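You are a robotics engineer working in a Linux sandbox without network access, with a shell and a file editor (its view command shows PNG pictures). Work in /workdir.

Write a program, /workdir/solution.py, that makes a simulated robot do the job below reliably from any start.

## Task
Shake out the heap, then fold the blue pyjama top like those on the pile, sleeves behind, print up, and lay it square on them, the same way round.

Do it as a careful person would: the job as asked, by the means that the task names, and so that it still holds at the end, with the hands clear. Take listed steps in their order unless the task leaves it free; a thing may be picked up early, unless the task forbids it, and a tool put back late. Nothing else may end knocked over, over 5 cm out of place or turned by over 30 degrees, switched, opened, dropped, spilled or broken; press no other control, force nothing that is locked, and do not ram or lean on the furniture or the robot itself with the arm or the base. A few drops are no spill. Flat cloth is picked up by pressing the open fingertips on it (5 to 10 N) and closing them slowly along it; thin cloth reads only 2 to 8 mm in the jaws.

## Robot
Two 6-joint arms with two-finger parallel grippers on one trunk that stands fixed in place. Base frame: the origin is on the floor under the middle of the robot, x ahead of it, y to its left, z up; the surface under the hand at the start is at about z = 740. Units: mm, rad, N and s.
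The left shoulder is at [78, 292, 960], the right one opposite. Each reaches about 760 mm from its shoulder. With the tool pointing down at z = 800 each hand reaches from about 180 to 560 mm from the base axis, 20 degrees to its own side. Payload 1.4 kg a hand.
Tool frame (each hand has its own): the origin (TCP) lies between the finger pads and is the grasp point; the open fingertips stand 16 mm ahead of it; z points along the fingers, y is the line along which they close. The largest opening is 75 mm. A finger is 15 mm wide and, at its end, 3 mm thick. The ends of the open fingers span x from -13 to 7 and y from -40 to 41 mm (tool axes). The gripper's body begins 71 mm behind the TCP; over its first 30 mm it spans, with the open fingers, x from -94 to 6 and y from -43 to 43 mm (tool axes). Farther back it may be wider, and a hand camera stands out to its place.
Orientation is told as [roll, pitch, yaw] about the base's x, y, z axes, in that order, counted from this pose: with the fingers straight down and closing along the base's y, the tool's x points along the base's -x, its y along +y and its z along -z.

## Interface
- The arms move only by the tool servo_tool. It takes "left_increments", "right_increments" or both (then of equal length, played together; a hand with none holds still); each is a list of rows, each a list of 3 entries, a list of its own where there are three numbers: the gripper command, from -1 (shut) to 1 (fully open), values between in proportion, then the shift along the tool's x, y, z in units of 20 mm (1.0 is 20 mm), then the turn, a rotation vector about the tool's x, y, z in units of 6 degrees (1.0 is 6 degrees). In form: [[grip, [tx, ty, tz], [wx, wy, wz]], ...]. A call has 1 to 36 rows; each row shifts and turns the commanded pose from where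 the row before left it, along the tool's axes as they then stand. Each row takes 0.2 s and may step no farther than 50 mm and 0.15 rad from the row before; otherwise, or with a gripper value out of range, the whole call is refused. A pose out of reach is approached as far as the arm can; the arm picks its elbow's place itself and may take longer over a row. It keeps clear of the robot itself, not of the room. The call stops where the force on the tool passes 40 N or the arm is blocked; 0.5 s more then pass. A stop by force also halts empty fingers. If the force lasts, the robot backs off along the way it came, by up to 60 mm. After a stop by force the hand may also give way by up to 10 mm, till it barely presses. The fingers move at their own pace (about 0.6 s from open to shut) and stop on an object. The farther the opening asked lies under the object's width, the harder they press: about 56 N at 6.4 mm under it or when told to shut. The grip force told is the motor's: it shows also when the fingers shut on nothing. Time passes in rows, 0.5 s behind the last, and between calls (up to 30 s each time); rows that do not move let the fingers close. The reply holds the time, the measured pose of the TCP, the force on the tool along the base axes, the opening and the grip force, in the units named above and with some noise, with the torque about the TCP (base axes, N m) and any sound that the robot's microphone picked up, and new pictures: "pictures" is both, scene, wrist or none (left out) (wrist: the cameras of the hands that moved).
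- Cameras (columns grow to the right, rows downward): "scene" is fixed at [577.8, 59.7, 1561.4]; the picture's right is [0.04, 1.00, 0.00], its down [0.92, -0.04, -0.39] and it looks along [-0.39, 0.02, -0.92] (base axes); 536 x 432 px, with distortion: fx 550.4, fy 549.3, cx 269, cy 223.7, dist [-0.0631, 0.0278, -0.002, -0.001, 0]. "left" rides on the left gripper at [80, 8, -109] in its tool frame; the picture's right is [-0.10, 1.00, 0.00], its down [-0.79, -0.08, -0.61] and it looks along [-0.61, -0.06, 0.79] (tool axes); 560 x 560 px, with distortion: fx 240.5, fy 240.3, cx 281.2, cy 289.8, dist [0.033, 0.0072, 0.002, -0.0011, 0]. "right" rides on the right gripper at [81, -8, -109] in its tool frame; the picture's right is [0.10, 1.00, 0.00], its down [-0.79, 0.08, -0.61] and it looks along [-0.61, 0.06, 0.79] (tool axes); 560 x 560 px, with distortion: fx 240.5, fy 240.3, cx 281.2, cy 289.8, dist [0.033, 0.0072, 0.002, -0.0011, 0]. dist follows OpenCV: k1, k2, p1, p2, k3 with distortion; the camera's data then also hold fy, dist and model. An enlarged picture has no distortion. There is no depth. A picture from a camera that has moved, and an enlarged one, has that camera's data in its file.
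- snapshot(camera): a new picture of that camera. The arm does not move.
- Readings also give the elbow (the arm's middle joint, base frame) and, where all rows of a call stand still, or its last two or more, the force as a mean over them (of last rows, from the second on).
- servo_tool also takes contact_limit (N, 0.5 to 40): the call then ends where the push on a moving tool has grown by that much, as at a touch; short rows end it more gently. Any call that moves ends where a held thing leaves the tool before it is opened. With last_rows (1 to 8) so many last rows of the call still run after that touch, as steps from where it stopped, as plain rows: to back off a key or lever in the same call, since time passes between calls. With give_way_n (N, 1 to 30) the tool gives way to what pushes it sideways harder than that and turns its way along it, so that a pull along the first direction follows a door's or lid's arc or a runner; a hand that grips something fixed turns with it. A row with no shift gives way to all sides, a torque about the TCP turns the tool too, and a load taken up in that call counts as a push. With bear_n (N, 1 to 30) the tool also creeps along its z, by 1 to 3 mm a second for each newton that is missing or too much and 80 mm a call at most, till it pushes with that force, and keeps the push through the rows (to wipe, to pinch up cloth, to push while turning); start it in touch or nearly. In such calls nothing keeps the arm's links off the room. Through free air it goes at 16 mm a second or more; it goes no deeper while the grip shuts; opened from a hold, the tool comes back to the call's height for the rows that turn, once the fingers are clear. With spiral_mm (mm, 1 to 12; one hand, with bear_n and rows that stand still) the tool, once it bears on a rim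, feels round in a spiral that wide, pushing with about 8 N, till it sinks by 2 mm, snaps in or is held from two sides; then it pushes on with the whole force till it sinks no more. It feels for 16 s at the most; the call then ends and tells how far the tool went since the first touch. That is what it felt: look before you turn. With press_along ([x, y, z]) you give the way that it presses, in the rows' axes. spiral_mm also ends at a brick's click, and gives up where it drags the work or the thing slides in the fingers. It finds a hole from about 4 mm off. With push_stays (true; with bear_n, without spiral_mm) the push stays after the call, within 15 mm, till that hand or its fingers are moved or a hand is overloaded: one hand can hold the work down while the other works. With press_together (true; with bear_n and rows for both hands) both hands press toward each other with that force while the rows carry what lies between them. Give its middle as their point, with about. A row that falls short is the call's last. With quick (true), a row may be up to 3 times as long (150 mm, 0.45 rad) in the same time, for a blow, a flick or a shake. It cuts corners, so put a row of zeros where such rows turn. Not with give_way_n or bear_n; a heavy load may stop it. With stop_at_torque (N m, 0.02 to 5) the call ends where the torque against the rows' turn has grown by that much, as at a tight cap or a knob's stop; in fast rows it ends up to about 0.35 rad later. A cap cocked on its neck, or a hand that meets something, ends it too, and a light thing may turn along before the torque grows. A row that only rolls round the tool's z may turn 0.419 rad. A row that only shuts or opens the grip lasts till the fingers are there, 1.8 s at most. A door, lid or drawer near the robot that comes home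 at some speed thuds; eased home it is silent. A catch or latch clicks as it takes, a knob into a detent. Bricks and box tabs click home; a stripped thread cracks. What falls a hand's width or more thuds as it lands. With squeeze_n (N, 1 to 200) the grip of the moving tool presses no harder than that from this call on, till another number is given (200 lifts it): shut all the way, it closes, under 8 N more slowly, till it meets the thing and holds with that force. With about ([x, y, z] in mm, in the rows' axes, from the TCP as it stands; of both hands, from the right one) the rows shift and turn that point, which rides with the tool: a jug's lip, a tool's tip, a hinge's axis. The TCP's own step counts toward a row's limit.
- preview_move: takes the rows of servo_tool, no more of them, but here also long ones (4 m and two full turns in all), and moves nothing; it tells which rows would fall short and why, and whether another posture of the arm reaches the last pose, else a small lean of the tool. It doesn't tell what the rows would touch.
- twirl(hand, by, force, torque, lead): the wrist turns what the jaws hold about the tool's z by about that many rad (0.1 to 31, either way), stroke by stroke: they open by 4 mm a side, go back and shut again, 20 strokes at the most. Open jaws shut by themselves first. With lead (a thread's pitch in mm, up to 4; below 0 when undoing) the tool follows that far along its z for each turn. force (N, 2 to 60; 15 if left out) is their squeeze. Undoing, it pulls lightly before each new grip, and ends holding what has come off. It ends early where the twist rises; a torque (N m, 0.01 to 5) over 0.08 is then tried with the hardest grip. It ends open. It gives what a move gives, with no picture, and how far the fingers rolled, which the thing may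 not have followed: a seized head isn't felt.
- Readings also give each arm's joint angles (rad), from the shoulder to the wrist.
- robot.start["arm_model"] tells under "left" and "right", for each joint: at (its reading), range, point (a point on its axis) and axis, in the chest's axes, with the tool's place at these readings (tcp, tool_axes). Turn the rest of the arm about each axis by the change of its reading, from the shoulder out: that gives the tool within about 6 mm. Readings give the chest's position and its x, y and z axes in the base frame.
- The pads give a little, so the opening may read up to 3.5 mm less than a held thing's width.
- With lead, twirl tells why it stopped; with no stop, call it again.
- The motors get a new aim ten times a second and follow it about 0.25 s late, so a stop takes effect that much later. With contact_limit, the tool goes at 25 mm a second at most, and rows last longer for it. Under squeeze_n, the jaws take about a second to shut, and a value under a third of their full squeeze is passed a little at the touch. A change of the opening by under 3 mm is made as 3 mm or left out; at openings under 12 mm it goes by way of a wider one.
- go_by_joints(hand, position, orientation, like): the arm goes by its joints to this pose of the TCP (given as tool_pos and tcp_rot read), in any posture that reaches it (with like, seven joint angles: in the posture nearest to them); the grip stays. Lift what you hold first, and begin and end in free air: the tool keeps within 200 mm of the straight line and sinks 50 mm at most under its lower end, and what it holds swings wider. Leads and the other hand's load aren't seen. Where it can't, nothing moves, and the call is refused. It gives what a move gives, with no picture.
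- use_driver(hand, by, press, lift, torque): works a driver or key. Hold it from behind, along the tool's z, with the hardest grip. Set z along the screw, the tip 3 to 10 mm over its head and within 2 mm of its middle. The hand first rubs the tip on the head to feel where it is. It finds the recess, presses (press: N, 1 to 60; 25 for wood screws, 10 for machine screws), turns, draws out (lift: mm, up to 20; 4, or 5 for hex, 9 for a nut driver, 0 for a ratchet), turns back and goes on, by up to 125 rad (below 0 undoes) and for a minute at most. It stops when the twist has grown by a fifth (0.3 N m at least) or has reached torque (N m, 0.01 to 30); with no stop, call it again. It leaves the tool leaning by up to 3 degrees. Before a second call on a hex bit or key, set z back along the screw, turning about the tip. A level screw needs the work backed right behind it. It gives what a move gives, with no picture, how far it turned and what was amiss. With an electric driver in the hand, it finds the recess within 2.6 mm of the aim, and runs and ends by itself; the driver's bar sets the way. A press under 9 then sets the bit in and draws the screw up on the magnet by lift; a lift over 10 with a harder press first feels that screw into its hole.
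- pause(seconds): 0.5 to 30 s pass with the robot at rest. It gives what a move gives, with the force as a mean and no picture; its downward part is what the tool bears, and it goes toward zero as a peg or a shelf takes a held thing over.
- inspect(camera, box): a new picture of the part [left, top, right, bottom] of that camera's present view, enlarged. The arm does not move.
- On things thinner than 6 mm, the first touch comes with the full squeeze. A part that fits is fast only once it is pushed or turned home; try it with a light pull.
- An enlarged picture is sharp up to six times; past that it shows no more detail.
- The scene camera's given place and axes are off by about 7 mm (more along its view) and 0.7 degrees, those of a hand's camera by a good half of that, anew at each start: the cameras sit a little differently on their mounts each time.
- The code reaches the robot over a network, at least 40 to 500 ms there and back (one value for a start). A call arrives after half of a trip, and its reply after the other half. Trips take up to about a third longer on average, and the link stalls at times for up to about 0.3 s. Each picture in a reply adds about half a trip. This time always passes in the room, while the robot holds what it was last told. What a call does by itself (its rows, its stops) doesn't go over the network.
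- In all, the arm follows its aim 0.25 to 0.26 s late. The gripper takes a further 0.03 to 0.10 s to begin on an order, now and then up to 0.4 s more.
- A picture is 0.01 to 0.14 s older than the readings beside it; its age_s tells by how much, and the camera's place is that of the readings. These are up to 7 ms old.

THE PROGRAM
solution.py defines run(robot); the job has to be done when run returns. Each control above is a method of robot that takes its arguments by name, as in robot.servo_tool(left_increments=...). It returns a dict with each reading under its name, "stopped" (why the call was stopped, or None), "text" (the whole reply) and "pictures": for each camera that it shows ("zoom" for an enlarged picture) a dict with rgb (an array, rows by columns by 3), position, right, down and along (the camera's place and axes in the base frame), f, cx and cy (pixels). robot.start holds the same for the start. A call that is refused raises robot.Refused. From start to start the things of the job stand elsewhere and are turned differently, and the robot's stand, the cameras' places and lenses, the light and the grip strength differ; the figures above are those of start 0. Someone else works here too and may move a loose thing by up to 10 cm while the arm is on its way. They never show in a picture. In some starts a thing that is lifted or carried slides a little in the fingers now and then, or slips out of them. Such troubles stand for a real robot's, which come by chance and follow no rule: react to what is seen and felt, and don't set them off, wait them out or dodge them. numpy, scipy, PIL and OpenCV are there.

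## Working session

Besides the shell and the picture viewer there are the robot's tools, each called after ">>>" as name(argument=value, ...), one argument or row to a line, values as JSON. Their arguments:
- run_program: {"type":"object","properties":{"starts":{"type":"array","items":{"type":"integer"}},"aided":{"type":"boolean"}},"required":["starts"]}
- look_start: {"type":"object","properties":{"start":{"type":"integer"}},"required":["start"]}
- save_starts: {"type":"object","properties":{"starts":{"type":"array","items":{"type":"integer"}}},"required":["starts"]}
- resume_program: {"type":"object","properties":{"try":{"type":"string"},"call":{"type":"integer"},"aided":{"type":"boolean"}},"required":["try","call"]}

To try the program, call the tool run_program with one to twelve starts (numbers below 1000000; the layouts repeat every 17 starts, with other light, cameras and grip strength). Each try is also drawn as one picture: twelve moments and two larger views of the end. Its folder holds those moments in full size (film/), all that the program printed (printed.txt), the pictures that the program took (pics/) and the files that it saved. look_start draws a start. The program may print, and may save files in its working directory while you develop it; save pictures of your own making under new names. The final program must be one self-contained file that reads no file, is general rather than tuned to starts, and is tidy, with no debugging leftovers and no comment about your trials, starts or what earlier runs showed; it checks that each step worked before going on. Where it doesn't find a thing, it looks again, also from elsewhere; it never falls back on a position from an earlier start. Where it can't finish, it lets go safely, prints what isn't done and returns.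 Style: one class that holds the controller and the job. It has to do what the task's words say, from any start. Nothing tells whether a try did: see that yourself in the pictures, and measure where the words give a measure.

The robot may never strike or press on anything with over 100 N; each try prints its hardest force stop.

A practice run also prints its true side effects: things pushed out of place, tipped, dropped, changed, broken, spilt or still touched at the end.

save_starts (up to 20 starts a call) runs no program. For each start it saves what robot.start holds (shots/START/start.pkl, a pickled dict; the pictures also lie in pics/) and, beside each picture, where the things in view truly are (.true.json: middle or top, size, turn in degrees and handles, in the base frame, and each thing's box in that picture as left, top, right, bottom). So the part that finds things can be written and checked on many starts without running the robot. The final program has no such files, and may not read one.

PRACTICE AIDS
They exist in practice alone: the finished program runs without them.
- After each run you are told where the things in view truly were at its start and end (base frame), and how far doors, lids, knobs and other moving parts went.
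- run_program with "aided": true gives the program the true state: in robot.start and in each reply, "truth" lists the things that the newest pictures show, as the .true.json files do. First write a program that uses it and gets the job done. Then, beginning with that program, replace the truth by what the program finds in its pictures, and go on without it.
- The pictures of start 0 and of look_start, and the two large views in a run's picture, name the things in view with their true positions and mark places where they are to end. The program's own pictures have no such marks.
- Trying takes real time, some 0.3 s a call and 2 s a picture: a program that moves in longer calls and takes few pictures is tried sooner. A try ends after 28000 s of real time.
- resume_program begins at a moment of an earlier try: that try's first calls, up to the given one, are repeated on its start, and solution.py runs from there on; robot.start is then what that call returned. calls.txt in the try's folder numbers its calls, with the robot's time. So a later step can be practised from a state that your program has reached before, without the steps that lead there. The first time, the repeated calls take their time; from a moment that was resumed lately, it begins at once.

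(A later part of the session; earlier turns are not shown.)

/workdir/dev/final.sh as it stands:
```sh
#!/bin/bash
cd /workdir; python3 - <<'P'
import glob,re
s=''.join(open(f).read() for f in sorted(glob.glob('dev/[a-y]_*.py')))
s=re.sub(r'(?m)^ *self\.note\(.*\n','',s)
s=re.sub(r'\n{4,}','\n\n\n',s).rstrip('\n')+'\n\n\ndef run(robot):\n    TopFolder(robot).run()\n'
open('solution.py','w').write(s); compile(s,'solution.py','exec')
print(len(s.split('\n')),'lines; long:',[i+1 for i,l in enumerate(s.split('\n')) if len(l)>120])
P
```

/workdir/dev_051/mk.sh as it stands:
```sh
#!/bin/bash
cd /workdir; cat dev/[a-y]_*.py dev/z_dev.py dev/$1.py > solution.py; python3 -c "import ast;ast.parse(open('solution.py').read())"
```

```bash
cd /workdir; sed -n 1100,1660p solution.py
```

```text
            "left": [(-80, -80, 630, 740, 90, 30), (-80, 140, 750, 800, 30, 0)],
            "right": [(75, -80, 620, 650, 75, 30), (0, 0, 550, 600, 110, 70)]})
        self.pushes_home = self.push_costs(usual)
        pushes = self.pushes_home(np.c_[piles, pile_headings][None], 90)[0]
        pile_costs = pile_costs + 0.6 * pushes + 1.5 * np.maximum(pushes - 12, 0)
        clear = [self.off_pile(points[:, None], piles, pile_headings).min(axis=0)
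                 for points in cloth[4:14].transpose(1, 0, 2)]
        costs = costs[:, None] + pile_costs + hardship(np.array(clear, np.float32), 45, 5)
        half, pile = np.unravel_index(costs.argmin(), costs.shape)
        self.halve_at = Frame(origins[half], headings[half]).moved(-PILE_HALF[0], 0)
        self.pile_at = Frame(piles[pile], pile_headings[pile])

    # ------------------------------------------------------------------ pile

    def draw_pile(self, pile, goal):
        """Presses the right hand's open fingertips on the pile and slides it round the arm's base toward a frame."""
        base = ARM_BASE["right"][:2]
        first, last = pile.origin - base, goal.origin - base
        swing = wrap(bearing(last) - bearing(first))
        grip = pile.st(pile.origin - np.clip(np.linalg.norm(first) - 520, 0, 85) * unit(bearing(first)))
        far_out = np.linalg.norm(first) > 650
        twist = swing + np.clip(wrap(goal.heading - pile.heading - swing), -125, 125) * (0.6 if far_out else 1)
        # The pile turns along only while it slides, so a short way goes by a detour.
        way, detour = [], np.clip(40 + 1.5 * abs(twist) - np.linalg.norm(last - first) / 2, 0, 70)
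        for share in np.linspace(0, 1, int(np.linalg.norm(last - first) / 70 + abs(twist) / 40 + detour / 30) + 2):
            radius = np.linalg.norm(first) * (1 - share) + np.linalg.norm(last) * share
            radius += (max(radius - detour, 370) - radius) * np.sin(np.pi * share)
            frame = Frame(base + radius * unit(bearing(first) + swing * share), pile.heading + twist * share)
            heading = bearing(first) + (swing - twist) * (0.1 if far_out else 0.3) + twist * share
            cost, poses = self.arranged({"right": at_height(frame.xy(*grip), PILE_Z)}, {"right": attitude(heading, 0)},
                                        {"right": way[-1][1] if way else attitude(heading, 20)}, twist=3, level=0.02)
            if np.isinf(cost):
                break
            way.append(poses["right"])
        if len(way) < 2:
            raise Unfinished("the pile is out of reach")
        self.opening["right"] = 75.0
        if not self.travel({"right": raised(way[0], 50)}):
            return
        self.move({"right": raised(way[0], 5)}, step=25, settle=1)
        lag = np.clip(self.pose("right")[0][2] - way[0][0][2] - 5, -8, 8)
        # A firm press keeps the garments together; it eases at the end, where the arm has to catch up with its command.
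        for force in (DRAW_FORCE, DRAW_FORCE / 2):
            pressed = [raised(pose, -lag - min(force * give("right", pose), DRAW_DEPTHS[pose is way[-1]]))
                       for pose in way]
            if self.follow({"right": pressed[:1]}, step=12, settle=1):
                start = self.pose("right")[0]
                if self.follow({"right": pressed[1:]}, step=20, settle=1):
                    short = at_height((way[-1][0] - way[0][0]) - (self.pose("right")[0] - start), 0)
                    self.follow({"right": [(pressed[-1][0] + short, way[-1][1])]}, step=20, settle=1)
                break
        position, rotation = self.pose("right")
        relieved = at_height(position, self.aim("right")[0][2] + 10)
        self.follow({"right": [(relieved, rotation), (position + UP * 70, rotation)]}, step=30)

    def fetch_pile(self):
        """Slides the pile to where both hands reach it."""
        self.park("left")
        seen = self.see_pile(self.pile)
        if self.pile is self.home:
            self.home = seen
        self.pile, self.pile_away = seen, True
        for leeway in (1.0, 1.0, 1.0, 1.3, 1.6):
            self.draw_pile(self.pile, self.pile_at)
            self.pile = self.see_pile(self.pile_at)
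            off, turned = self.pile_at.offset_of(self.pile)
            planned, actual = self.pushes_home(np.array([[self.pile_at.state(), self.pile.state()]]), 40)[0]
            if off < 40 * leeway and turned < 20 * leeway and (actual < planned + 5 or leeway > 1):
                return
        raise Unfinished("the pile does not come within reach of both hands")

    def pushes(self, states, kinds, daring=0):
        """For piles (x, y, heading) and pushes on a side (offsets along it, slants, lengths): the piles after them,
        the fingertips' first and last places, the mean bearings into the side, and what they cost each hand.

        daring tells by how much the pushes may pass the limits within which a hand surely fits.
        """
        side, offset, slant, length = (part.ravel() for part in np.meshgrid(np.arange(4), *kinds))
        normal = states[0, 2] + 90 * side
        depth, half = PILE_HALF[side % 2] - 1, PILE_HALF[1 - side % 2]
        along, turned = offset * half, np.zeros(len(side))
        first = states[:, None, :2] - depth[:, None] * unit(normal) + along[:, None] * unit(normal + 90)
        last = first + length[:, None] * unit(normal + slant)
        # The pile swings out ahead of the fingertips against the table's friction, and they slip along its side.
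        for _ in range(12):
            inward, sideways = unit(slant - turned).T * length / 12
            inertia = PILE_GYRATION ** 2 + along ** 2 + depth ** 2 * PUSH_GRIP
            swing = -(along * inward + depth * sideways * PUSH_GRIP) / inertia
            along, turned = along + (1 - PUSH_GRIP) * (sideways + swing * depth), turned + np.degrees(swing)
        middle = last + depth[:, None] * unit(normal + turned) - along[:, None] * unit(normal + turned + 90)
        fits = (np.abs(slant - turned) < 36) & (np.abs(turned) < 42) & (np.abs(along) < 0.8 * half)
        outcomes = np.dstack([middle, states[:, 2:] + turned])
        fits = fits & (self.on_table(middle) > np.minimum(75, self.on_table(states[:, None, :2]) + 1))
        fits = fits & (self.off_stand(outcomes) > np.minimum(15, self.off_stand(states[:, None]) + 1))
        fits = {hand: fits.copy() for hand in HANDS}
        for hand, (point, farther) in itertools.product(HANDS, ((first - 40 * unit(normal), 0), (last, 35))):
            radius, outward = distance(hand, point), azimuth(hand, point)
            reach = np.interp(np.abs(wrap(normal - outward)), *PUSH_REACH) + farther + daring
            camera = 130 * unit(outward) - 85 * unit(normal)
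            camera *= np.minimum(160 / np.linalg.norm(camera, axis=2, keepdims=True), 1)
            fits[hand] &= (radius < np.minimum(reach, 650)) & (radius > 220 + 30 * unit(normal - outward)[..., 0])
            fits[hand] &= (off_box(point - 30 * unit(normal), KEEP_OUT) > 12) & (self.on_table(point) > 10)
            fits[hand] &= self.off_walls(point + camera) > 15 - daring
        efforts = {hand: np.where(fits[hand], PUSH_EFFORT[hand], np.float32("inf")) for hand in HANDS}
        return outcomes, first, last, normal + turned / 2, efforts

    def off_stand(self, states):
        """How far piles (x, y, heading) lie from the box that the robot stands on."""
        middle, heading = states[..., :2], states[..., 2]
        beyond = np.abs(middle) - BODY[:2]
        across = beyond - np.abs(unit(heading)) * PILE_HALF[0] - np.abs(unit(heading + 90)) * PILE_HALF[1]
        off_corner = self.off_pile(np.sign(middle) * BODY[:2], middle, heading)
        return np.where((beyond > -30).all(axis=-1), off_corner, across.max(axis=-1))

    def misplacement(self, states):
        """How bad it is to leave piles (x, y, heading) as they lie, in pushes."""
        off = np.linalg.norm(states[..., :2] - self.home.origin, axis=-1)
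        turned = wrap(states[..., 2] - self.home.heading)
        cost = (off / 13) ** 2 + (turned / 8) ** 2 + hardship(off, 22, 40) + hardship(self.off_stand(states), 22, 0)
        return np.minimum(cost, 60)

    def push_costs(self, near):
        """A function of piles between a near one and home, and of the lengths of the pushes that aim at them, which
        tells about how many more pushes bring them home.
        """
        home = self.home.state()
        here = np.array([*near[:2], home[2] + wrap(near[2] - home[2])])
        cell, border = np.array([20.0, 20.0, 7.5]), np.array([8, 8, 5])
        low = np.floor(np.minimum(here - home, 0) / cell) - border
        shape = (np.ceil(np.maximum(here - home, 0) / cell) + border - low + 1).astype(int)
        states = home + (np.moveaxis(np.indices(shape), 0, -1) + low) * cell

        def indices(states):
            offsets = np.dstack([states[..., :2] - home[:2], wrap(states[..., 2] - home[2])])
            return np.moveaxis(offsets / cell - low, -1, 0)

        targets, choices = [], ([-0.65, -0.35, 0, 0.35, 0.65], [-18, 0, 18], PUSH_LENGTHS)
        for layer in states.transpose(2, 0, 1, 3):
            outcomes, *_, efforts = self.pushes(layer.reshape(-1, 3), choices)
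            cells = np.ravel_multi_index(indices(outcomes).round().astype(int), shape, mode="clip").astype(np.int32)
            targets.append((3 * cells + np.arange(cells.shape[1], dtype=np.int32) % 3, np.minimum(*efforts.values())))
        staying = costs = self.misplacement(states)
        grazing = hardship(self.off_stand(states), 15, -10)
        for _ in range(14):
            # The longer a push, the less sure is where it ends.
            blurs = [(5 + length / 12) * np.array([1, 1, 0.45]) / cell for length in PUSH_LENGTHS]
            likely = np.stack([ndimage.gaussian_filter(costs, blur, mode="constant", cval=60.0) for blur in blurs], -1)
            moving = np.stack([(effort + likely.ravel()[cells]).min(axis=1) for cells, effort in targets], axis=1)
            costs = np.minimum(staying, moving.reshape(shape) + grazing)

        def costs_after(states, lengths):
            kinds = np.broadcast_to(np.interp(lengths, PUSH_LENGTHS, range(3)), states.shape[:2])
            return np.minimum(self.misplacement(states) + 0.3 + (lengths / 50) ** 2,
                              ndimage.map_coordinates(likely, [*indices(states), kinds], order=1, cval=60.0))

        return costs_after

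    def push_way(self, hand, first, last, normal, lean):
        """Poses for a push with the shut fingers, whose front leans back from the pile if it can, or None."""
        poses, count = [], int(np.linalg.norm(last - first) / 32) + 2
        spin = azimuth(hand, first) - normal
        first, last = np.array([first, last]) + PUSH_SHORT * unit(azimuth(hand, (first + last) / 2))
        for point in [first - 40 * unit(normal), first - 20 * unit(normal), *np.linspace(first, last, count)]:
            wish = attitude(normal, lean + (FINGER_SLANTS @ unit(spin)).max(), spin)
            guess, rises = (poses[-1][1], (0,)) if poses else (wish, (0, 90))
            cost, found = self.arranged({hand: at_height(point, PUSH_Z)}, {hand: wish}, {hand: guess},
                                        twist=30, lean=8, rises=rises)
            pose = found[hand]
            edges = np.c_[np.tan(np.radians(FINGER_SLANTS)), np.ones(4)] @ pose[1].T
            centres = spheres(hand, pose, joints_for(hand, pose))[:, :2]
            if (np.isinf(cost) or (edges[:, :2] @ unit(normal) / edges[:, 2]).max() > 0.06
                    or (self.off_walls(centres) - SPHERE_RADIUS).min() < -12
                    or poses and np.linalg.norm(to_rotvec(poses[-1][1].T @ pose[1])) > 0.3):
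                return None
            poses.append(pose)
            spin = bearing(pose[1][:, 1]) - 90 - normal
        return poses

    def push_pile(self, hand, way):
        """Moves the shut fingertips along a way just over the table, each joint led by what its friction holds back."""
        if hand == "left":
            self.park("right")
        self.opening[hand] = 0.0
        before = joints_for(hand, raised(way[0], 90))
        done = self.travel({hand: raised(way[0], 90)})
        legs = []
        for start, end in zip(way, way[1:]):
            legs += self.between(hand, start, end, max(round(np.linalg.norm(end[0] - start[0]) / PUSH_LEG), 1), False)
        lead, lag = np.zeros(6), np.zeros(3)
        for index, pose in enumerate(way[:1] + legs + way[-1:]):
            joints = joints_for(hand, pose)
            lead, before = np.clip(lead + 6 * (joints - before), -JOINT_LAG, JOINT_LAG), joints
            position, rotation = pose_for(hand, joints + PUSH_LEAD * lead - JOINT_SAG)
            if not (done and self.follow({hand: [(position - lag, rotation)]}, step=24)):
                break
            off = self.pose(hand)[0] - pose[0]
            # Fingertips that ride up the pile's side would leave its lowest garment behind.
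            if off[2] > PUSH_RISE:
                break
            # What friction holds back on the way down is let go as soon as the hand moves sideways.
            gain = 1.0 if off[2] < 0 else min(0.15 * index, PUSH_GAIN)
            lag = np.clip(lag + off * (0.3, 0.3, gain), -16, (16, 16, 11))
        position, rotation = self.pose(hand)
        behind = position + way[0][0] - way[2][0]
        self.move({hand: [(behind + UP * rise, rotation) for rise in (12, 20, 100)]}, step=30)
        self.opening[hand] = 75.0
        if hand == "left":
            self.park("left")

    def next_push(self, pile, futile):
        """The best push for the pile, as a hand, its way and the frame that it leads to; None if none is worth it.

        futile lists the places where pushes began that led nowhere.
        """
        state = pile.state()[None]
        staying = self.misplacement(state)[0]
        lengths = ([20, 30] if staying < 15 else []) + [40, 60, 90, 125, 160]
        outcomes, firsts, lasts, normals, efforts = self.pushes(
            state, (np.linspace(-0.65, 0.65, 11), np.linspace(-20, 20, 9), lengths), 35)
        fresh = np.all([np.linalg.norm(firsts[0] - point, axis=1) > 45 for point in futile], axis=0)
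        values = np.where(fresh, self.pushes_home(outcomes, np.linalg.norm(lasts - firsts, axis=2))[0], np.inf)
        choices = []
        for hand in HANDS:
            own = values + efforts[hand][0]
            best = own.reshape(44, -1).argmin(axis=1) + np.arange(0, len(own), len(own) // 44)
            choices += [(own[index], hand, index) for index in best if own[index] < staying]
        for (_, hand, index), lean in itertools.product(sorted(choices), PUSH_LEANS):
            if way := self.push_way(hand, firsts[0, index], lasts[0, index], normals[index], lean):
                return hand, way, Frame(outcomes[0, index], outcomes[0, index, 2])
        return None

    def return_pile(self):
        """Pushes the pile back to where it lay."""
        self.park("left")
        self.pushes_home = self.push_costs(self.pile.state())
< truncated lines 236-302 >
...  points = {hand: at_height(Frame(end, axis).xy(*CUFF_INSETS[hand]), TABLE_Z + 3)
                      for hand, end in zip(HANDS, ends)}
            lacks = {hand: max(distance(hand, point) - CUFF_REACH, -self.on_table(point[:2]))
                     for hand, point in points.items()}
            worse = max(HANDS, key=lacks.get)
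            if lacks[worse] < 0 and (grasps := self.grasps_at(points, axis + CUFF_CLOSING, 20)):
                return grasps, outline
            self.draw_closer(outline, points[worse][:2], worse)
            outline = self.find_top(self.look(ends.mean(axis=0)))
        raise Setback("the top cannot be reached as it lies")

    def shake_out(self, outline):
        """Lifts the top by its cuffs, stretches and shakes it, and lays it on its front with the hem far and free."""
        self.pinch(*self.cuff_grasps(outline), CUFF_OPENING, hover=120, force=6)
        self.heaped = False
        self.carry({hand: raised(self.aim(hand), 120) for hand in HANDS})
        self.carry(self.cuff_ways([(450, 260, 30)], 350), by_joints=True)
        for width in (420, 460, 500):
            self.carry(self.cuff_ways([(440, 350, 35)], width), settle=1)
            if width - self.hands_apart() > 22:
                break
        width = min(width, self.hands_apart() + 10)
        self.shake(80, 2)
        self.carry(self.cuff_ways(CUFF_LAY[:1], width), step=35, settle=2)
        self.carry(self.cuff_ways(CUFF_LAY[1:], width), step=38)
        self.let_go(opening=CUFF_OPENING)
        return self.find_top(self.look(self.shake_at.xy(450, 0)))

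    def spread(self, outline):
        """Lifts the top by the corners of its hem, shakes it, and lays it flat on its back."""
        cells = self.shake_at.st(self.cells_of(outline))
        cells = cells[cells[:, 0] > cells[:, 0].max() - 110]
        corners = np.array([cells[np.argmax(cells @ (1, 0.8 * side))] for side in (1, -1)])
        hem = self.shake_at.moved(*corners.mean(axis=0), bearing(corners[0] - corners[1]) - 90)
        width = np.linalg.norm(corners[0] - corners[1])
        if abs(width - 2 * TOP_HALF_WIDTH) > 35:
            raise Setback("the hem does not lie free")
        points = self.abreast(hem, [(-HEM_INSET[0], 2, 0)], width - 2 * HEM_INSET[1])[0][0]
        self.pinch(self.grasps_at(points, hem.heading, 25), outline, HEM_OPENING, force=6)
        frame, width = self.spread_at, self.hands_apart() + HEM_TAUT

        def ways(stations, slack=0, turned=0.0):
            return self.ways_through(self.abreast(frame, stations, width - slack), turned, frame.heading, twist=25)

        self.carry(ways([(560, 150, 30), (460, 400, 45)], 20, wrap(frame.heading - self.shake_at.heading)))
        self.carry(ways([(460, 480, 55)]), settle=1)
        self.shake(80, 2)
        self.lay(ways([(max(s, HEM_LAY[-1][0] + self.hem_slack), *rest) for s, *rest in HEM_LAY]), 4)
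        self.let_go()

    def lay(self, ways, rest, step=30, settle=1, **options):
        """Carries the top to the start of ways, lets it come to rest for some rows, and lays it along them."""
        self.carry({hand: way[0] for hand, way in ways.items()}, step=35, settle=rest)
        self.carry({hand: way[1:] for hand, way in ways.items()}, step=step, settle=settle, **options)

    def see_flat(self, leeway):
        """The spread top's outline, its frame and the t of its two sides."""
        outline, top = self.see_top(self.spread_at.moved(HEM_LAY[-1][0] + TOP_LENGTH, 0, 180), 200, TABLE_Z + 6)
        s, t = top.st(self.cells_of(outline)).T
        sides = np.mean([np.percentile(np.r_[0, t[np.abs(s - row) < 6]], (0, 100)) for row in (250, 280, 310)], axis=0)
        lacking = TOP_LENGTH - 5 - self.hem_slack - s.max()
        if max(*np.abs(np.abs(sides) - TOP_HALF_WIDTH), s.min() - 25, lacking) > 26 * leeway:
            raise Setback("the top does not lie flat")
        return outline, top, sides

    def halve(self, leeway):
        """Lifts the flat top by its sides at half its length, and lays it down with the lower half behind."""
        outline, top, sides = self.see_flat(leeway)
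        middle = top.moved(HALF_LENGTH, sides.mean(), 180 + HALF_SKEW)
        points = self.abreast(middle, [(0, 2, 0)], np.ptp(sides) - 2 * HALF_INSET)[0][0]
        grasps = self.grasps_at(points, middle.heading + 180, reversal=1.2)
        self.pinch(grasps, outline, HALF_OPENING, by_print=top.heading)
        frame, width = self.halve_at, self.hands_apart() + HALF_TAUT
        stations = self.abreast(middle, [(0, 100, 15), (0, 200, 25), (0, 290, 30)], width)
        self.carry(self.ways_through(stations, twist=25), step=40)
        self.shake(40, 1)
        stations = self.abreast(frame, HALF_LAY, width)
        self.lay(self.ways_through(stations, wrap(frame.heading - middle.heading), frame.heading, FOLD_TWIST), 3)
        self.let_go()

    def see_half(self, leeway):
        """The halved top's outline, its frame and its length from the collar to the fold."""
        outline, printed = self.see_top(self.halve_at.moved(2 * PILE_HALF[0], 0, 180), 120, TABLE_Z + 14)
        s, t = printed.st(self.cells_of(outline)).T
        columns = np.arange(-90, 91, 10)
        slope, length = np.polyfit(columns, [s[np.abs(t - column) < 5].max(initial=0) for column in columns], 1)
        skew = np.degrees(np.arctan(slope))
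        top = printed.moved(*MOON, -skew / 2).moved(*-MOON)
        s, t = top.st(self.cells_of(outline)).T
        collar_end = s[np.abs(t) < SIDE_FOLD].min()
        if max(abs(length - 216) / 15, abs(skew) / 4.5, abs(collar_end - 4) / 17) > leeway:
            raise Setback("the fold across the top is not straight")
        return outline, top, length

    def pile_offsets(self):
        """How far each hand has to shift to meet the pile as its camera sees it; fetches it anew if it has moved."""
        for _ in range(3):
            self.park("right")
            seen = self.see_pile(self.pile, hand="left")
            off, turned = self.pile.offset_of(seen)
            if off < 50 and turned < 12:
                break
            self.fetch_pile()
        s, t = 0.9 * np.clip(self.pile.st(seen.origin), -20, 20)
        return {"left": self.pile.xy(s, t) - self.pile.origin, "right": self.pile.xy(s, 0) - self.pile.origin}

    def pinch_side(self, outline, top):
        """Pinches all layers of the halved top at both ends of a side's fold; gives the grasps and their middle's s."""
        s, t = top.st(self.cells_of(outline)).T
        ends = {"left": s[np.abs(t - SIDE_FOLD) < 6].max() - FOLD_INSET, "right": SHOULDER_INSET}
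        points = {hand: at_height(top.xy(end, SIDE_FOLD), TABLE_Z + 3) for hand, end in ends.items()}
        grasps = self.pinch(self.grasps_at(points, top.heading + 90, leans=SIDE_LEANS), outline, SIDE_OPENING,
                            force=8, spread=30, by_print=top.heading + 90, least_gap=1.5)
        # The pinch at the shoulder has to catch the hem below it too.
        for gap in SIDE_GAPS:
            if self.reply["right_finger_gap"] < gap:
                self.jaws(["right"], SIDE_OPENING)
                self.move({"right": raised(self.pose("right"), 30)})
                self.press_and_close({"right": grasps["right"]}, SIDE_OPENING, 10)
        return grasps, (ends["left"] + ends["right"]) / 2

    def fold_onto_pile(self, leeway):
        """Lifts the halved top by one side's fold, so that this sleeve hangs behind, and lays it over the other."""
        offsets = self.pile_offsets()
        outline, top, length = self.see_half(1.5 * leeway)
        grasps, middle = self.pinch_side(outline, top)
        fold, width = top.moved(middle, SIDE_FOLD, -90), self.hands_apart() + SIDE_TAUT
        stations = self.abreast(fold, [(5, 60, 5), (30, 200, 15), (40, 340, 25)], width)
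        self.carry(self.ways_through(stations, 0, fold.heading, FOLD_TWIST, grasps, SIDE_LEANS), step=40)
        self.lay_on_pile(grasps, fold.heading, width, length / 2 - middle + LAY_FORWARD, offsets, leeway)
        self.jaws(HANDS, 25)
        self.covered = True
        self.move({hand: backed(self.aim(hand), 30) for hand in HANDS}, step=20)
        apart = {hand: tips_of(self.aim(hand)) + at_height(-30 * side * unit(self.pile.heading), 70)
                 for hand, side in SIDES.items()}
        self.move(self.ways_through([(apart, 10)], twist=40), step=30)

    def lay_on_pile(self, grasps, heading, width, forward, offsets, leeway):
        """Lays the hanging top across the pile; while it comes to lie askew, lifts it again and corrects the way."""
        midway = Frame(self.pile.origin, self.pile.heading + wrap(self.home.heading - self.pile.heading) / 2)
        creep = CREEP * midway.st(self.home.origin)
        turned, shift = wrap(self.pile.heading + 90 - heading), np.zeros(2)
        across = self.pile.moved(forward - creep[0], -creep[1], 90)
        for tolerance, gain in ((10, 0.9), (12, 0.7), (14, 0.7), (22 * leeway, 0.0)):
            # Hanging, the top leans toward its fold, so the hands stay toward the collar by a share of their height.
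            shear = (LAY_SHEAR + (shift[1] - shift[0]) / 180) * unit(self.pile.heading)
            stations = [({hand: point + at_height(offsets[hand] + shear * (point[2] - PILE_Z), 0)
                          for hand, point in points.items()}, tilt)
                        for points, tilt in self.abreast(across, PILE_LAY, width, PILE_Z)]
            self.lay(self.ways_through(stations, turned, across.heading, FOLD_TWIST, grasps, LAY_LEANS), 6,
                     step=25, settle=2, pictures="wrist")
            error = self.laid_at() + creep[0]
            if np.abs(error).max() < tolerance:
                return
            shift = np.clip(shift - gain * error, -40, 40)
            across = self.pile.moved(forward + shift[0] - creep[0], -creep[1], 90)
            stations = self.abreast(across, PILE_LIFT, width, PILE_Z)
            self.carry(self.ways_through(stations, turned, across.heading, FOLD_TWIST, grasps, SIDE_LEANS), step=40)
        raise Setback("the top does not come to lie square on the pile")

    def beyond_corner(self, view, side, name):
        """How far a mask reaches, across the line of sight, beyond one of the pile's far corners."""
        corner = self.pile.xy(side * 104, 85)
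        curtain = Frame(corner, bearing(corner - view["position"][:2]) - side * 90)
        outward, z = np.meshgrid(np.arange(-70.0, 71), np.arange(TABLE_Z + 5, TABLE_Z + 95))
        pixels = self.project(view, np.dstack([curtain.xy(outward, 0), z]))
        covered = cv2.remap(self.colours(view)[name].astype(np.float32), *pixels, cv2.INTER_LINEAR).sum(axis=0) > 3
        return outward[0, covered].max(initial=-40)

    def laid_at(self):
        """From the hands that have just laid the top: how far its near and its far side lie off along the pile."""
        left, right = (self.close_view(hand) for hand in HANDS)
        at_fold = self.beyond_corner(left, -1, "top") - np.clip(self.beyond_corner(left, -1, "upper"), -30, 5)
        # A camera that isn't beyond the collar's edge sees the near corner in the far one's place.
        sees_corner = self.pile.st(right["position"])[0] > PILE_HALF[0]
        at_collar = self.beyond_corner(right, 1, "top") if sees_corner else 20 - 0.7 * at_fold
        return LAY_GAUGE @ (1, at_fold, at_collar)

    def inspect_result(self):
        """Checks from above that the top lies along the pile's edges, with its print up and the same way round."""
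        self.park("left")
        view, grid = self.look_down(self.pile.origin), self.pile.grid((-220, 220), (-220, 220))
        patches = self.patches([view], grid, (PILE_Z + 6, PILE_Z + 20), "top")
        if not patches:
            self.undone.append("the top does not lie on the pile")
            return
        cells = grid.cells(patches[0])
        off = np.abs(np.array([-cells.min(axis=0), cells.max(axis=0)]) - PILE_HALF).max()
        if off > 25:
            self.undone.append("an edge of the top lies %d mm from the pile's" % off)
        if self.print_in(view, self.pile.moved(PILE_HALF[0], 0, 180), PILE_Z + 25, 50, 20)[0] < PRINT_SHOWS:
            self.undone.append("the print does not show as on the pile")

    def put_down(self):
        """Lays whatever the hands still hold up on the table, lets go and lifts both hands clear."""
        holding = [hand for hand in HANDS if self.holds(hand) and self.aim(hand)[0][2] > TABLE_Z + 45]
        free, width = [hand for hand in HANDS if hand not in holding], np.clip(self.hands_apart(), 130, 280)
        if free:
            self.jaws(free, 40.0)
            self.move({hand: raised(self.aim(hand), max(TABLE_Z + 120 - self.aim(hand)[0][2], 1)) for hand in free})
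        for hand in free:
            self.park(hand)
        if holding:
            place = self.halve_at if self.pile_away else self.shake_at.moved(330, 0)
            stations = [({hand: points[hand] for hand in holding}, tilt)
                        for points, tilt in self.abreast(place, [(180, 260, 30), (30, 30, 10)], width)]
            self.move(self.ways_through(stations, twist=90), step=30)
            self.let_go(holding, 40.0, 110)

    def clear_up(self):
        self.put_down()
        if self.pile_away:
            self.return_pile()

    def work(self):
        """The whole job; after a setback it begins again with shaking out, and in time grows less particular."""
        outline = self.survey()
        self.plan_spreading()
        self.plan_folding()
        for leeway in LEEWAYS:
            try:
                self.spread(self.shake_out(outline))
                self.halve(leeway)
                self.see_half(leeway)
                self.fetch_pile()
                self.fold_onto_pile(leeway)
                break
            except Setback as setback:
                print("Beginning again: %s." % setback)
                self.clear_up()
                outline = self.find_top(self.look(self.spread_at.xy(480, 0)))
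        else:
            raise Unfinished("the top does not come to lie neatly")
        self.inspect_result()
        self.return_pile()

    def run(self):
        """Does the job, leaves the hands empty and clear in any case, and prints what is not done."""
        try:
            self.work()
        except Exception as reason:
            self.undone.append(str(reason) if self.covered else "the top is not folded on the pile: %s" % reason)
                self.clear_up()
        for hand in HANDS:
            with contextlib.suppress(Unfinished, self.robot.Refused):
                self.jaws([hand], 75.0)
                self.park(hand)
        if self.pile_away:
            self.undone.append("the pile is not back where it lay")
        print("Not done: %s." % "; ".join(self.undone) if self.undone else "The top lies folded on the pile.")


def run(robot):
    TopFolder(robot).run()
```

```bash
cd /workdir; export OMP_NUM_THREADS=1; python3 tmp/undef.py; sed -n 1333,1404p solution.py; bash dev/mk.sh exp24; (time timeout 250 python3 dev/fake.py 1 2>&1 | tail -5) & (timeout 250 python3 dev/fake.py 16 2>&1 | tail -5); wait
```

```text
unused local genexpr .0
unused local genexpr .0
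unused local poses_of values
unused local misfit rise
unused local genexpr .0
unused local between first
unused local between last
unused local between twist
unused local rows_through by_joints
unused local rows_through index
unused local genexpr .0
unused local follow settle
unused local genexpr .0
unused local genexpr row
unused local jaws opening
unused local genexpr .0
unused local match view
unused local match name
unused local match picture
unused local genexpr .0
unused local look centre
unused local look back
unused local look height
unused local grasps_at twist
unused local grasps_at leans
unused local genexpr .0
unused local genexpr part
unused local genexpr .0
unused local ways_through turned
unused local ways_through heading
unused local ways_through grasps
unused local ways_through leans
unused local ways_through closings
unused local ways_through tilt
unused local ways_through toward
unused local press_and_close depth
unused local pinch hover
unused local pinch least_gap
unused local carry nearest
unused local genexpr .0
unused local genexpr .0
unused local genexpr hand
unused local genexpr .0
unused local let_go rise
unused local shake stroke
unused local shake times
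unused local shake position
unused local shake rotation
unused local abreast frame
unused local abreast width
unused local abreast floor
unused local abreast s
unused local abreast height
unused local cuff_ways stations
unused local cuff_ways width
unused local cuff_ways frame
unused local cuff_ways side
unused local on_table xy
unused local off_walls xy
unused local genexpr .0
unused local best points
unused local best side
unused local draw_pile lag
unused local draw_pile force
unused local genexpr .0
unused local push_costs costs
unused local push_pile behind
unused local see_top clearest
unused local genexpr .0
unused local cuffs s
unused local cuffs t
unused local see_flat t
unused local lay_on_pile offsets
unused local lay_on_pile shear
unused local genexpr .0
unused local put_down points
unused globals {'run'}
undefined attrs set()
unused {'__init__'}
        self.park("left")
        self.pushes_home = self.push_costs(self.pile.state())
        self.pile, futile = self.see_pile(self.pile), []
        for _ in range(20):
            push = self.next_push(self.pile, futile)
            if push is None:
                break
            hand, way, expected = push
            self.push_pile(hand, way)
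            before, self.pile = self.pile, self.see_pile(expected)
            futile = futile + [tips_of(way[2])[:2]] if np.dot(before.offset_of(self.pile), (1, 2)) < 12 else []
        self.pile_away = False
        off, turned = self.home.offset_of(self.pile)
        if off > 40 or turned > 24:
            raise Unfinished("the pile is %d mm and %d degrees from where it lay" % (off, turned))

    # ------------------------------------------------------------------ job

    def see_top(self, guess, s, z):
        """The top's outline from above a guessed frame's place s, and its own frame, from its print at height z."""
        outline = self.find_top(self.look(guess.xy(s, 0)), (TABLE_Z + 2 + z) / 2)
        found = {view["camera"]: self.print_in(view, guess, z) for view in outline.views}
        best, clearest = max(found.values(), key=lambda match: match[0])
        if best < PRINT_SHOWS:
            raise Setback("the print does not show")
        frames = {hand: frame for hand, (score, frame) in found.items()
                  if score >= PRINT_SHOWS and np.linalg.norm(frame.xy(*MOON) - clearest.xy(*MOON)) < 45}
        moon = np.mean([frame.xy(*MOON) for frame in frames.values()], axis=0)
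        self.print_offsets = {hand: np.clip(frame.xy(*MOON) - moon, -20, 20) for hand, frame in frames.items()}
        return outline, Frame(moon, bearing(sum(unit(frame.heading) for frame in frames.values()))).moved(*-MOON)

    def cuffs(self, outline):
        """The sleeves' ends, the left hand's first.

        They lie beside the print if that shows, else at a heap's two ends, else about where the hands last laid them.
        """
        cells = self.cells_of(outline)
        hull = cv2.convexHull(cells.astype(np.float32))[:, 0].astype(float)
        guess = Frame(cells.mean(axis=0), self.shake_at.heading + 160).moved(*-MOON)
        score, top = self.print_in(outline.views[-1], guess, outline.z, 130, 80)
        shows = score >= PRINT_SHOWS and np.ptp(hull, axis=0).max() > 300
        if shows or not self.heaped:
            s, t = (top if shows else self.shake_at.moved(CUFF_LAY[-1][0] + 105, 0, 180)).st(hull).T
            return hull[[np.argmax(side * t - 0.5 * np.abs(s - 105)) for side in (-1, 1)]]
        apart = np.linalg.norm(hull[:, None] - hull, axis=2)
        ends = hull[list(np.unravel_index(apart.argmax(), apart.shape))]
        return ends[np.argsort(ends @ unit(-55))]

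    def draw_closer(self, outline, point, receiver):
        """Draws the cloth at a point, or as near to it as a hand reaches, some way toward the receiving hand."""
        near, far = sorted(HANDS, key=lambda hand: distance(hand, point))
        cells = self.cells_of(outline._replace(mask=ndimage.binary_erosion(outline.mask, iterations=4)))
        beyond = np.maximum(distance(near, cells) - CUFF_REACH + 15, 0) + np.maximum(10 - self.on_table(cells), 0)
        point = cells[np.argmin(np.linalg.norm(cells - point, axis=1) + 10 * beyond)]
        self.park(far)
        closing = bearing(point - cells.mean(axis=0)) + CUFF_CLOSING
        self.pinch(self.grasps_at({near: at_height(point, TABLE_Z + 3)}, closing, 30), outline, CUFF_OPENING, hover=120)
        toward = self.shake_at.xy(450, 130 * SIDES[receiver]) - point
        goal = point + np.clip(distance(receiver, point) - 580, 60, 190) * unit(bearing(toward))
        stations = [({near: at_height(point, TABLE_Z + 28)}, 15), ({near: at_height(goal, TABLE_Z + 14)}, 15)]
        self.carry(self.ways_through(stations, twist=40), step=25)
        self.let_go([near], rise=110)

    def cuff_grasps(self, outline):
        """Grasps at the cuffs, and the outline then; a cuff that its hand cannot reach is first drawn closer."""
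        for _ in range(4):
            ends = self.cuffs(outline)
            axis = bearing(ends[0] - ends[1])
            points = {hand: at_height(Frame(end, axis).xy(*CUFF_INSETS[hand]), TABLE_Z + 3)
                      for hand, end in zip(HANDS, ends)}
            lacks = {hand: max(distance(hand, point) - CUFF_REACH, -self.on_table(point[:2]))
                     for hand, point in points.items()}
Not done: an edge of the top lies 214 mm from the pile's.
16 t 276 gap [ 39. 131.] pushes 8 []
Not done: an edge of the top lies 98 mm from the pile's.
1 t 296 gap [44. 74.] pushes 9 []
real	0m47.555s
user	0m45.109s
sys	0m2.258s
```

```bash
cd /workdir; bash dev/final.sh; mkdir -p dev_057; cp dev/*.py solution.py dev_057/
```

```text
1656 lines; long: []
```

>>> run_program(
  starts=[312,313,314,315,316,317,318,319,320,321,322,323],
)

```text
start 312: the program ran to its end; ended at 317 s after 134 calls; force stops 0; side effects: none; picture: runs/057_start312/film.png
truly, at the start (base frame, mm): blue pyjama top middle [521.0, 175.0, 771.0], its own corners (two of the hem, then the upper outer ends) [[443.0, 182.0, 741.0], [516.0, 178.0, 742.0], [553.0, 66.0, 741.0], [481.0, 259.0, 741.0]], the middle of its top edge [600.0, 136.0, 745.0], 21% lying open
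truly, at the end (base frame, mm): blue pyjama top middle [430.0, -465.0, 796.0], its own corners (two of the hem, then the upper outer ends) [[530.0, -428.0, 783.0], [523.0, -502.0, 783.0], [475.0, -453.0, 783.0], [449.0, -494.0, 783.0]], the middle of its top edge [536.0, -456.0, 793.0], 27% lying open; folded orange pyjama top middle [441.0, -457.0, 771.0], turned -87.0 degrees; folded green pyjama top middle [447.0, -449.0, 750.0], turned -90.0 degrees
The top lies folded on the pile.

start 313: the program ran to its end; ended at 489 s after 204 calls; force stops 1, the hardest at 40 N; side effects: none; picture: runs/057_start313/film.png
truly, at the start (base frame, mm): blue pyjama top middle [496.0, 72.0, 771.0], its own corners (two of the hem, then the upper outer ends) [[459.0, 140.0, 741.0], [496.0, 77.0, 742.0], [422.0, -15.0, 741.0], [544.0, 151.0, 741.0]], the middle of its top edge [507.0, -16.0, 745.0], 20% lying open
truly, at the end (base frame, mm): blue pyjama top middle [43.0, -593.0, 795.0], its own corners (two of the hem, then the upper outer ends) [[116.0, -614.0, 783.0], [138.0, -628.0, 783.0], [103.0, -583.0, 785.0], [50.0, -641.0, 783.0]], the middle of its top edge [162.0, -589.0, 789.0], 29% lying open
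The top lies folded on the pile.

start 314: the program ran to its end; ended at 369 s after 154 calls; force stops 0; side effects: none; picture: runs/057_start314/film.png
truly, at the start (base frame, mm): blue pyjama top middle [493.0, 34.0, 771.0], its own corners (two of the hem, then the upper outer ends) [[421.0, 4.0, 741.0], [488.0, 35.0, 742.0], [572.0, -48.0, 741.0], [420.0, 90.0, 741.0]], the middle of its top edge [582.0, 36.0, 745.0], 21% lying open
truly, at the end (base frame, mm): blue pyjama top middle [483.0, -591.0, 794.0], its own corners (two of the hem, then the upper outer ends) [[555.0, -511.0, 783.0], [596.0, -587.0, 783.0], [502.0, -552.0, 797.0], [536.0, -588.0, 783.0]], the middle of its top edge [575.0, -544.0, 795.0], 28% lying open
The top lies folded on the pile.

start 315: the program ran to its end; ended at 424 s after 180 calls; force stops 0; side effects: none; picture: runs/057_start315/film.png
truly, at the start (base frame, mm): blue pyjama top middle [443.0, 264.0, 771.0], its own corners (two of the hem, then the upper outer ends) [[382.0, 216.0, 741.0], [437.0, 263.0, 742.0], [541.0, 207.0, 741.0], [357.0, 298.0, 741.0]], the middle of its top edge [528.0, 290.0, 745.0], 20% lying open
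truly, at the end (base frame, mm): blue pyjama top middle [742.0, -279.0, 801.0], its own corners (two of the hem, then the upper outer ends) [[808.0, -360.0, 783.0], [741.0, -230.0, 795.0], [784.0, -200.0, 792.0], [782.0, -286.0, 783.0]], the middle of its top edge [798.0, -165.0, 783.0], 26% lying open
The top lies folded on the pile.

start 316: the program ran to its end; ended at 383 s after 202 calls; force stops 0; side effects: none; picture: runs/057_start316/film.png
truly, at the start (base frame, mm): blue pyjama top middle [433.0, 95.0, 771.0], its own corners (two of the hem, then the upper outer ends) [[355.0, 85.0, 741.0], [427.0, 97.0, 742.0], [487.0, -4.0, 741.0], [376.0, 169.0, 741.0]], the middle of its top edge [519.0, 74.0, 745.0], 20% lying open
truly, at the end (base frame, mm): blue pyjama top middle [522.0, -650.0, 797.0], its own corners (two of the hem, then the upper outer ends) [[603.0, -618.0, 783.0], [620.0, -644.0, 784.0], [584.0, -624.0, 794.0], [530.0, -685.0, 783.0]], the middle of its top edge [622.0, -606.0, 787.0], 27% lying open
The top lies folded on the pile.

start 317: the program ran to its end; ended at 396 s after 171 calls; force stops 0; side effects: none; picture: runs/057_start317/film.png
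truly, at the start (base frame, mm): blue pyjama top middle [452.0, 57.0, 771.0], its own corners (two of the hem, then the upper outer ends) [[374.0, 61.0, 741.0], [447.0, 60.0, 742.0], [489.0, -50.0, 741.0], [409.0, 140.0, 741.0]], the middle of its top edge [533.0, 22.0, 745.0], 21% lying open
truly, at the end (base frame, mm): blue pyjama top middle [448.0, -611.0, 794.0], its own corners (two of the hem, then the upper outer ends) [[532.0, -564.0, 783.0], [562.0, -617.0, 787.0], [511.0, -599.0, 785.0], [465.0, -637.0, 787.0]], the middle of its top edge [543.0, -556.0, 788.0], 28% lying open
The top lies folded on the pile.

start 318: the program ran to its end; ended at 517 s after 253 calls; force stops 1, the hardest at 40 N; side effects: none; picture: runs/057_start318/film.png
truly, at the start (base frame, mm): blue pyjama top middle [547.0, 114.0, 771.0], its own corners (two of the hem, then the upper outer ends) [[469.0, 102.0, 741.0], [541.0, 116.0, 742.0], [603.0, 16.0, 741.0], [488.0, 186.0, 741.0]], the middle of its top edge [633.0, 95.0, 745.0], 20% lying open
truly, at the end (base frame, mm): blue pyjama top middle [491.0, -562.0, 793.0], its own corners (two of the hem, then the upper outer ends) [[605.0, -547.0, 783.0], [579.0, -623.0, 786.0], [544.0, -550.0, 782.0], [482.0, -600.0, 784.0]], the middle of its top edge [591.0, -576.0, 790.0], 29% lying open
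Beginning again: the cloth slipped out of a hand.
Beginning again: the hem does not lie free.
The top lies folded on the pile.

start 319: the program ran to its end; ended at 337 s after 159 calls; force stops 0; side effects: none; picture: runs/057_start319/film.png
truly, at the start (base frame, mm): blue pyjama top middle [455.0, 94.0, 771.0], its own corners (two of the hem, then the upper outer ends) [[377.0, 92.0, 741.0], [450.0, 96.0, 742.0], [499.0, -11.0, 741.0], [407.0, 173.0, 741.0]], the middle of its top edge [538.0, 63.0, 745.0], 21% lying open
truly, at the end (base frame, mm): blue pyjama top middle [488.0, -611.0, 795.0], its own corners (two of the hem, then the upper outer ends) [[565.0, -560.0, 790.0], [593.0, -606.0, 783.0], [533.0, -577.0, 791.0], [507.0, -646.0, 784.0]], the middle of its top edge [582.0, -554.0, 788.0], 28% lying open
The top lies folded on the pile.

start 320: the program ran to its end; ended at 474 s after 196 calls; force stops 0; side effects: none; picture: runs/057_start320/film.png
truly, at the start (base frame, mm): blue pyjama top middle [373.0, 100.0, 771.0], its own corners (two of the hem, then the upper outer ends) [[295.0, 90.0, 741.0], [367.0, 102.0, 742.0], [428.0, 1.0, 741.0], [315.0, 173.0, 741.0]], the middle of its top edge [459.0, 80.0, 745.0], 20% lying open
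truly, at the end (base frame, mm): blue pyjama top middle [480.0, -675.0, 794.0], its own corners (two of the hem, then the upper outer ends) [[573.0, -721.0, 792.0], [573.0, -767.0, 783.0], [518.0, -672.0, 790.0], [445.0, -715.0, 782.0]], the middle of its top edge [586.0, -689.0, 797.0], 29% lying open
The top lies folded on the pile.

start 321: the program ran to its end; ended at 403 s after 174 calls; force stops 0; side effects: none; picture: runs/057_start321/film.png
truly, at the start (base frame, mm): blue pyjama top middle [399.0, 142.0, 771.0], its own corners (two of the hem, then the upper outer ends) [[324.0, 163.0, 741.0], [395.0, 146.0, 742.0], [411.0, 29.0, 741.0], [375.0, 232.0, 741.0]], the middle of its top edge [470.0, 90.0, 745.0], 20% lying open
truly, at the end (base frame, mm): blue pyjama top middle [398.0, -646.0, 796.0], its own corners (two of the hem, then the upper outer ends) [[485.0, -659.0, 783.0], [507.0, -693.0, 781.0], [434.0, -642.0, 802.0], [403.0, -678.0, 783.0]], the middle of its top edge [499.0, -661.0, 787.0], 28% lying open
The top lies folded on the pile.

start 322: the program ran to its end; ended at 450 s after 230 calls; force stops 1, the hardest at 40 N; side effects: none; picture: runs/057_start322/film.png
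truly, at the start (base frame, mm): blue pyjama top middle [383.0, -106.0, 771.0], its own corners (two of the hem, then the upper outer ends) [[341.0, -41.0, 741.0], [383.0, -101.0, 742.0], [317.0, -198.0, 741.0], [425.0, -24.0, 741.0]], the middle of its top edge [401.0, -193.0, 745.0], 20% lying open
truly, at the end (base frame, mm): blue pyjama top middle [8.0, -604.0, 792.0], its own corners (two of the hem, then the upper outer ends) [[110.0, -636.0, 783.0], [63.0, -690.0, 790.0], [57.0, -605.0, 795.0], [11.0, -638.0, 784.0]], the middle of its top edge [89.0, -674.0, 790.0], 29% lying open
The top lies folded on the pile.

start 323: the program ran to its end; ended at 369 s after 170 calls; force stops 0; side effects: none; picture: runs/057_start323/film.png
truly, at the start (base frame, mm): blue pyjama top middle [461.0, 95.0, 771.0], its own corners (two of the hem, then the upper outer ends) [[383.0, 87.0, 741.0], [456.0, 97.0, 742.0], [514.0, -6.0, 741.0], [406.0, 169.0, 741.0]], the middle of its top edge [546.0, 72.0, 745.0], 20% lying open
truly, at the end (base frame, mm): blue pyjama top middle [513.0, -512.0, 794.0], its own corners (two of the hem, then the upper outer ends) [[619.0, -499.0, 783.0], [616.0, -547.0, 785.0], [568.0, -507.0, 782.0], [504.0, -544.0, 789.0]], the middle of its top edge [618.0, -500.0, 798.0], 28% lying open; folded orange pyjama top middle [522.0, -520.0, 771.0], turned -95.0 degrees
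The top lies folded on the pile.
```

```bash
cd /workdir; OMP_NUM_THREADS=1 python3 tmp/fin.py 057 '*' -1 4 0.75; cat tmp/fin.py
```

```text
312 158 212x202 skew -7 6
313 236 248x198 skew -5 11
314 183 217x222 skew 2 7
315 212 241x208 skew 6 8
316 232 214x194 skew -9 11
317 200 214x207 skew -5 8
318 288 210x200 skew -3 13
319 186 206x188 skew 2 8
320 229 229x191 skew -8 12
321 203 233x215 skew 2 8
322 261 229x210 skew -1 15
323 199 244x196 skew -14 10
import sys,glob,json,os,numpy as np,cv2
from PIL import Image
G={}; exec(open('/workdir/dev_055/solution.py').read(),G); T=G['TopFolder']; Frame=G['Frame']
import pickle
LY=pickle.load(open('/workdir/tmp/layouts.pkl','rb'))
run=sys.argv[1]; starts=sys.argv[2].split(',') if sys.argv[2]!='*' else sorted([d.split('start')[1] for d in glob.glob(f'runs/{run}_start*')],key=int)
idx=[int(i) for i in sys.argv[3].split(',')]; cols=int(sys.argv[4]); res=float(sys.argv[5]) if len(sys.argv)>5 else 0.8
def view(s,f):
    j=json.load(open(f[:-3]+'json')); j['rgb']=np.array(Image.open(f).convert('RGB'))
    s.find_lines=lambda v:None
    v=s.view_of('cam'+f[-9:],j); v['raw']=j['rgb']; return v
ims=[]
for k in starts:
    s=T.__new__(T); s.white={}; s.covered=True
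    fs=sorted(glob.glob(f'runs/{run}_start{k}/pics/*_right.png')); view(s,fs[0])
    both=[i for i,f in enumerate(fs) if os.path.exists(f.replace('right','left'))]; after=fs[both[-1]+1:]
    for i in idx:
        if i>=len(after): ims.append(ims[0]*0); continue
        f=after[i]; v=view(s,f); g=Frame((300,-400),0,(-600,700),(-700,600),4.0)
        m=s.silhouette([v],g,805); c=g.xy(*g.cells(m).mean(0))
        sc,F=max((s.print_in(v,Frame(c,h).moved(-114,0),807,50,30) for h in range(0,360,60)),key=lambda r:r[0])
        g=F.grid((-60,290),(-150,150),1.0); m=s.silhouette([v],g,800); cells=g.cells(m)
        (cx,cy),(w,h),a=cv2.minAreaRect(cells.astype(np.float32)); a=(a+45)%90-45
        F=F.moved(cx,cy,a); q=F.st(g.xy(*cells.T)); 
        g=F.grid((-165,165),(-150,150),res); im=cv2.remap(v['raw'],*s.project(v,g.points(800)),cv2.INTER_CUBIC)
        im=((im/np.percentile(im,99)).clip(0,1)**0.8*255).astype(np.uint8)
        p=lambda a,b:(int((b+150)/res),int((a+165)/res)); cv2.rectangle(im,p(-114.5,-94.5),p(114.5,94.5),(255,60,60),1)
        im=np.ascontiguousarray(im[:,::-1]); t=f'{k} {os.path.basename(f)[:3]} {np.ptp(q[:,0]):.0f}x{np.ptp(q[:,1]):.0f} skew {a:.0f}'
        cv2.putText(im,t,(4,14),0,0.5,(0,0,0),3); cv2.putText(im,t,(4,14),0,0.5,(255,255,0),1); ims.append(im); print(t,len(after))
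while len(ims)%cols: ims.append(ims[0]*0)
Image.fromarray(np.vstack([np.hstack(ims[i:i+cols]) for i in range(0,len(ims),cols)])).save('tmp/a.png')
```

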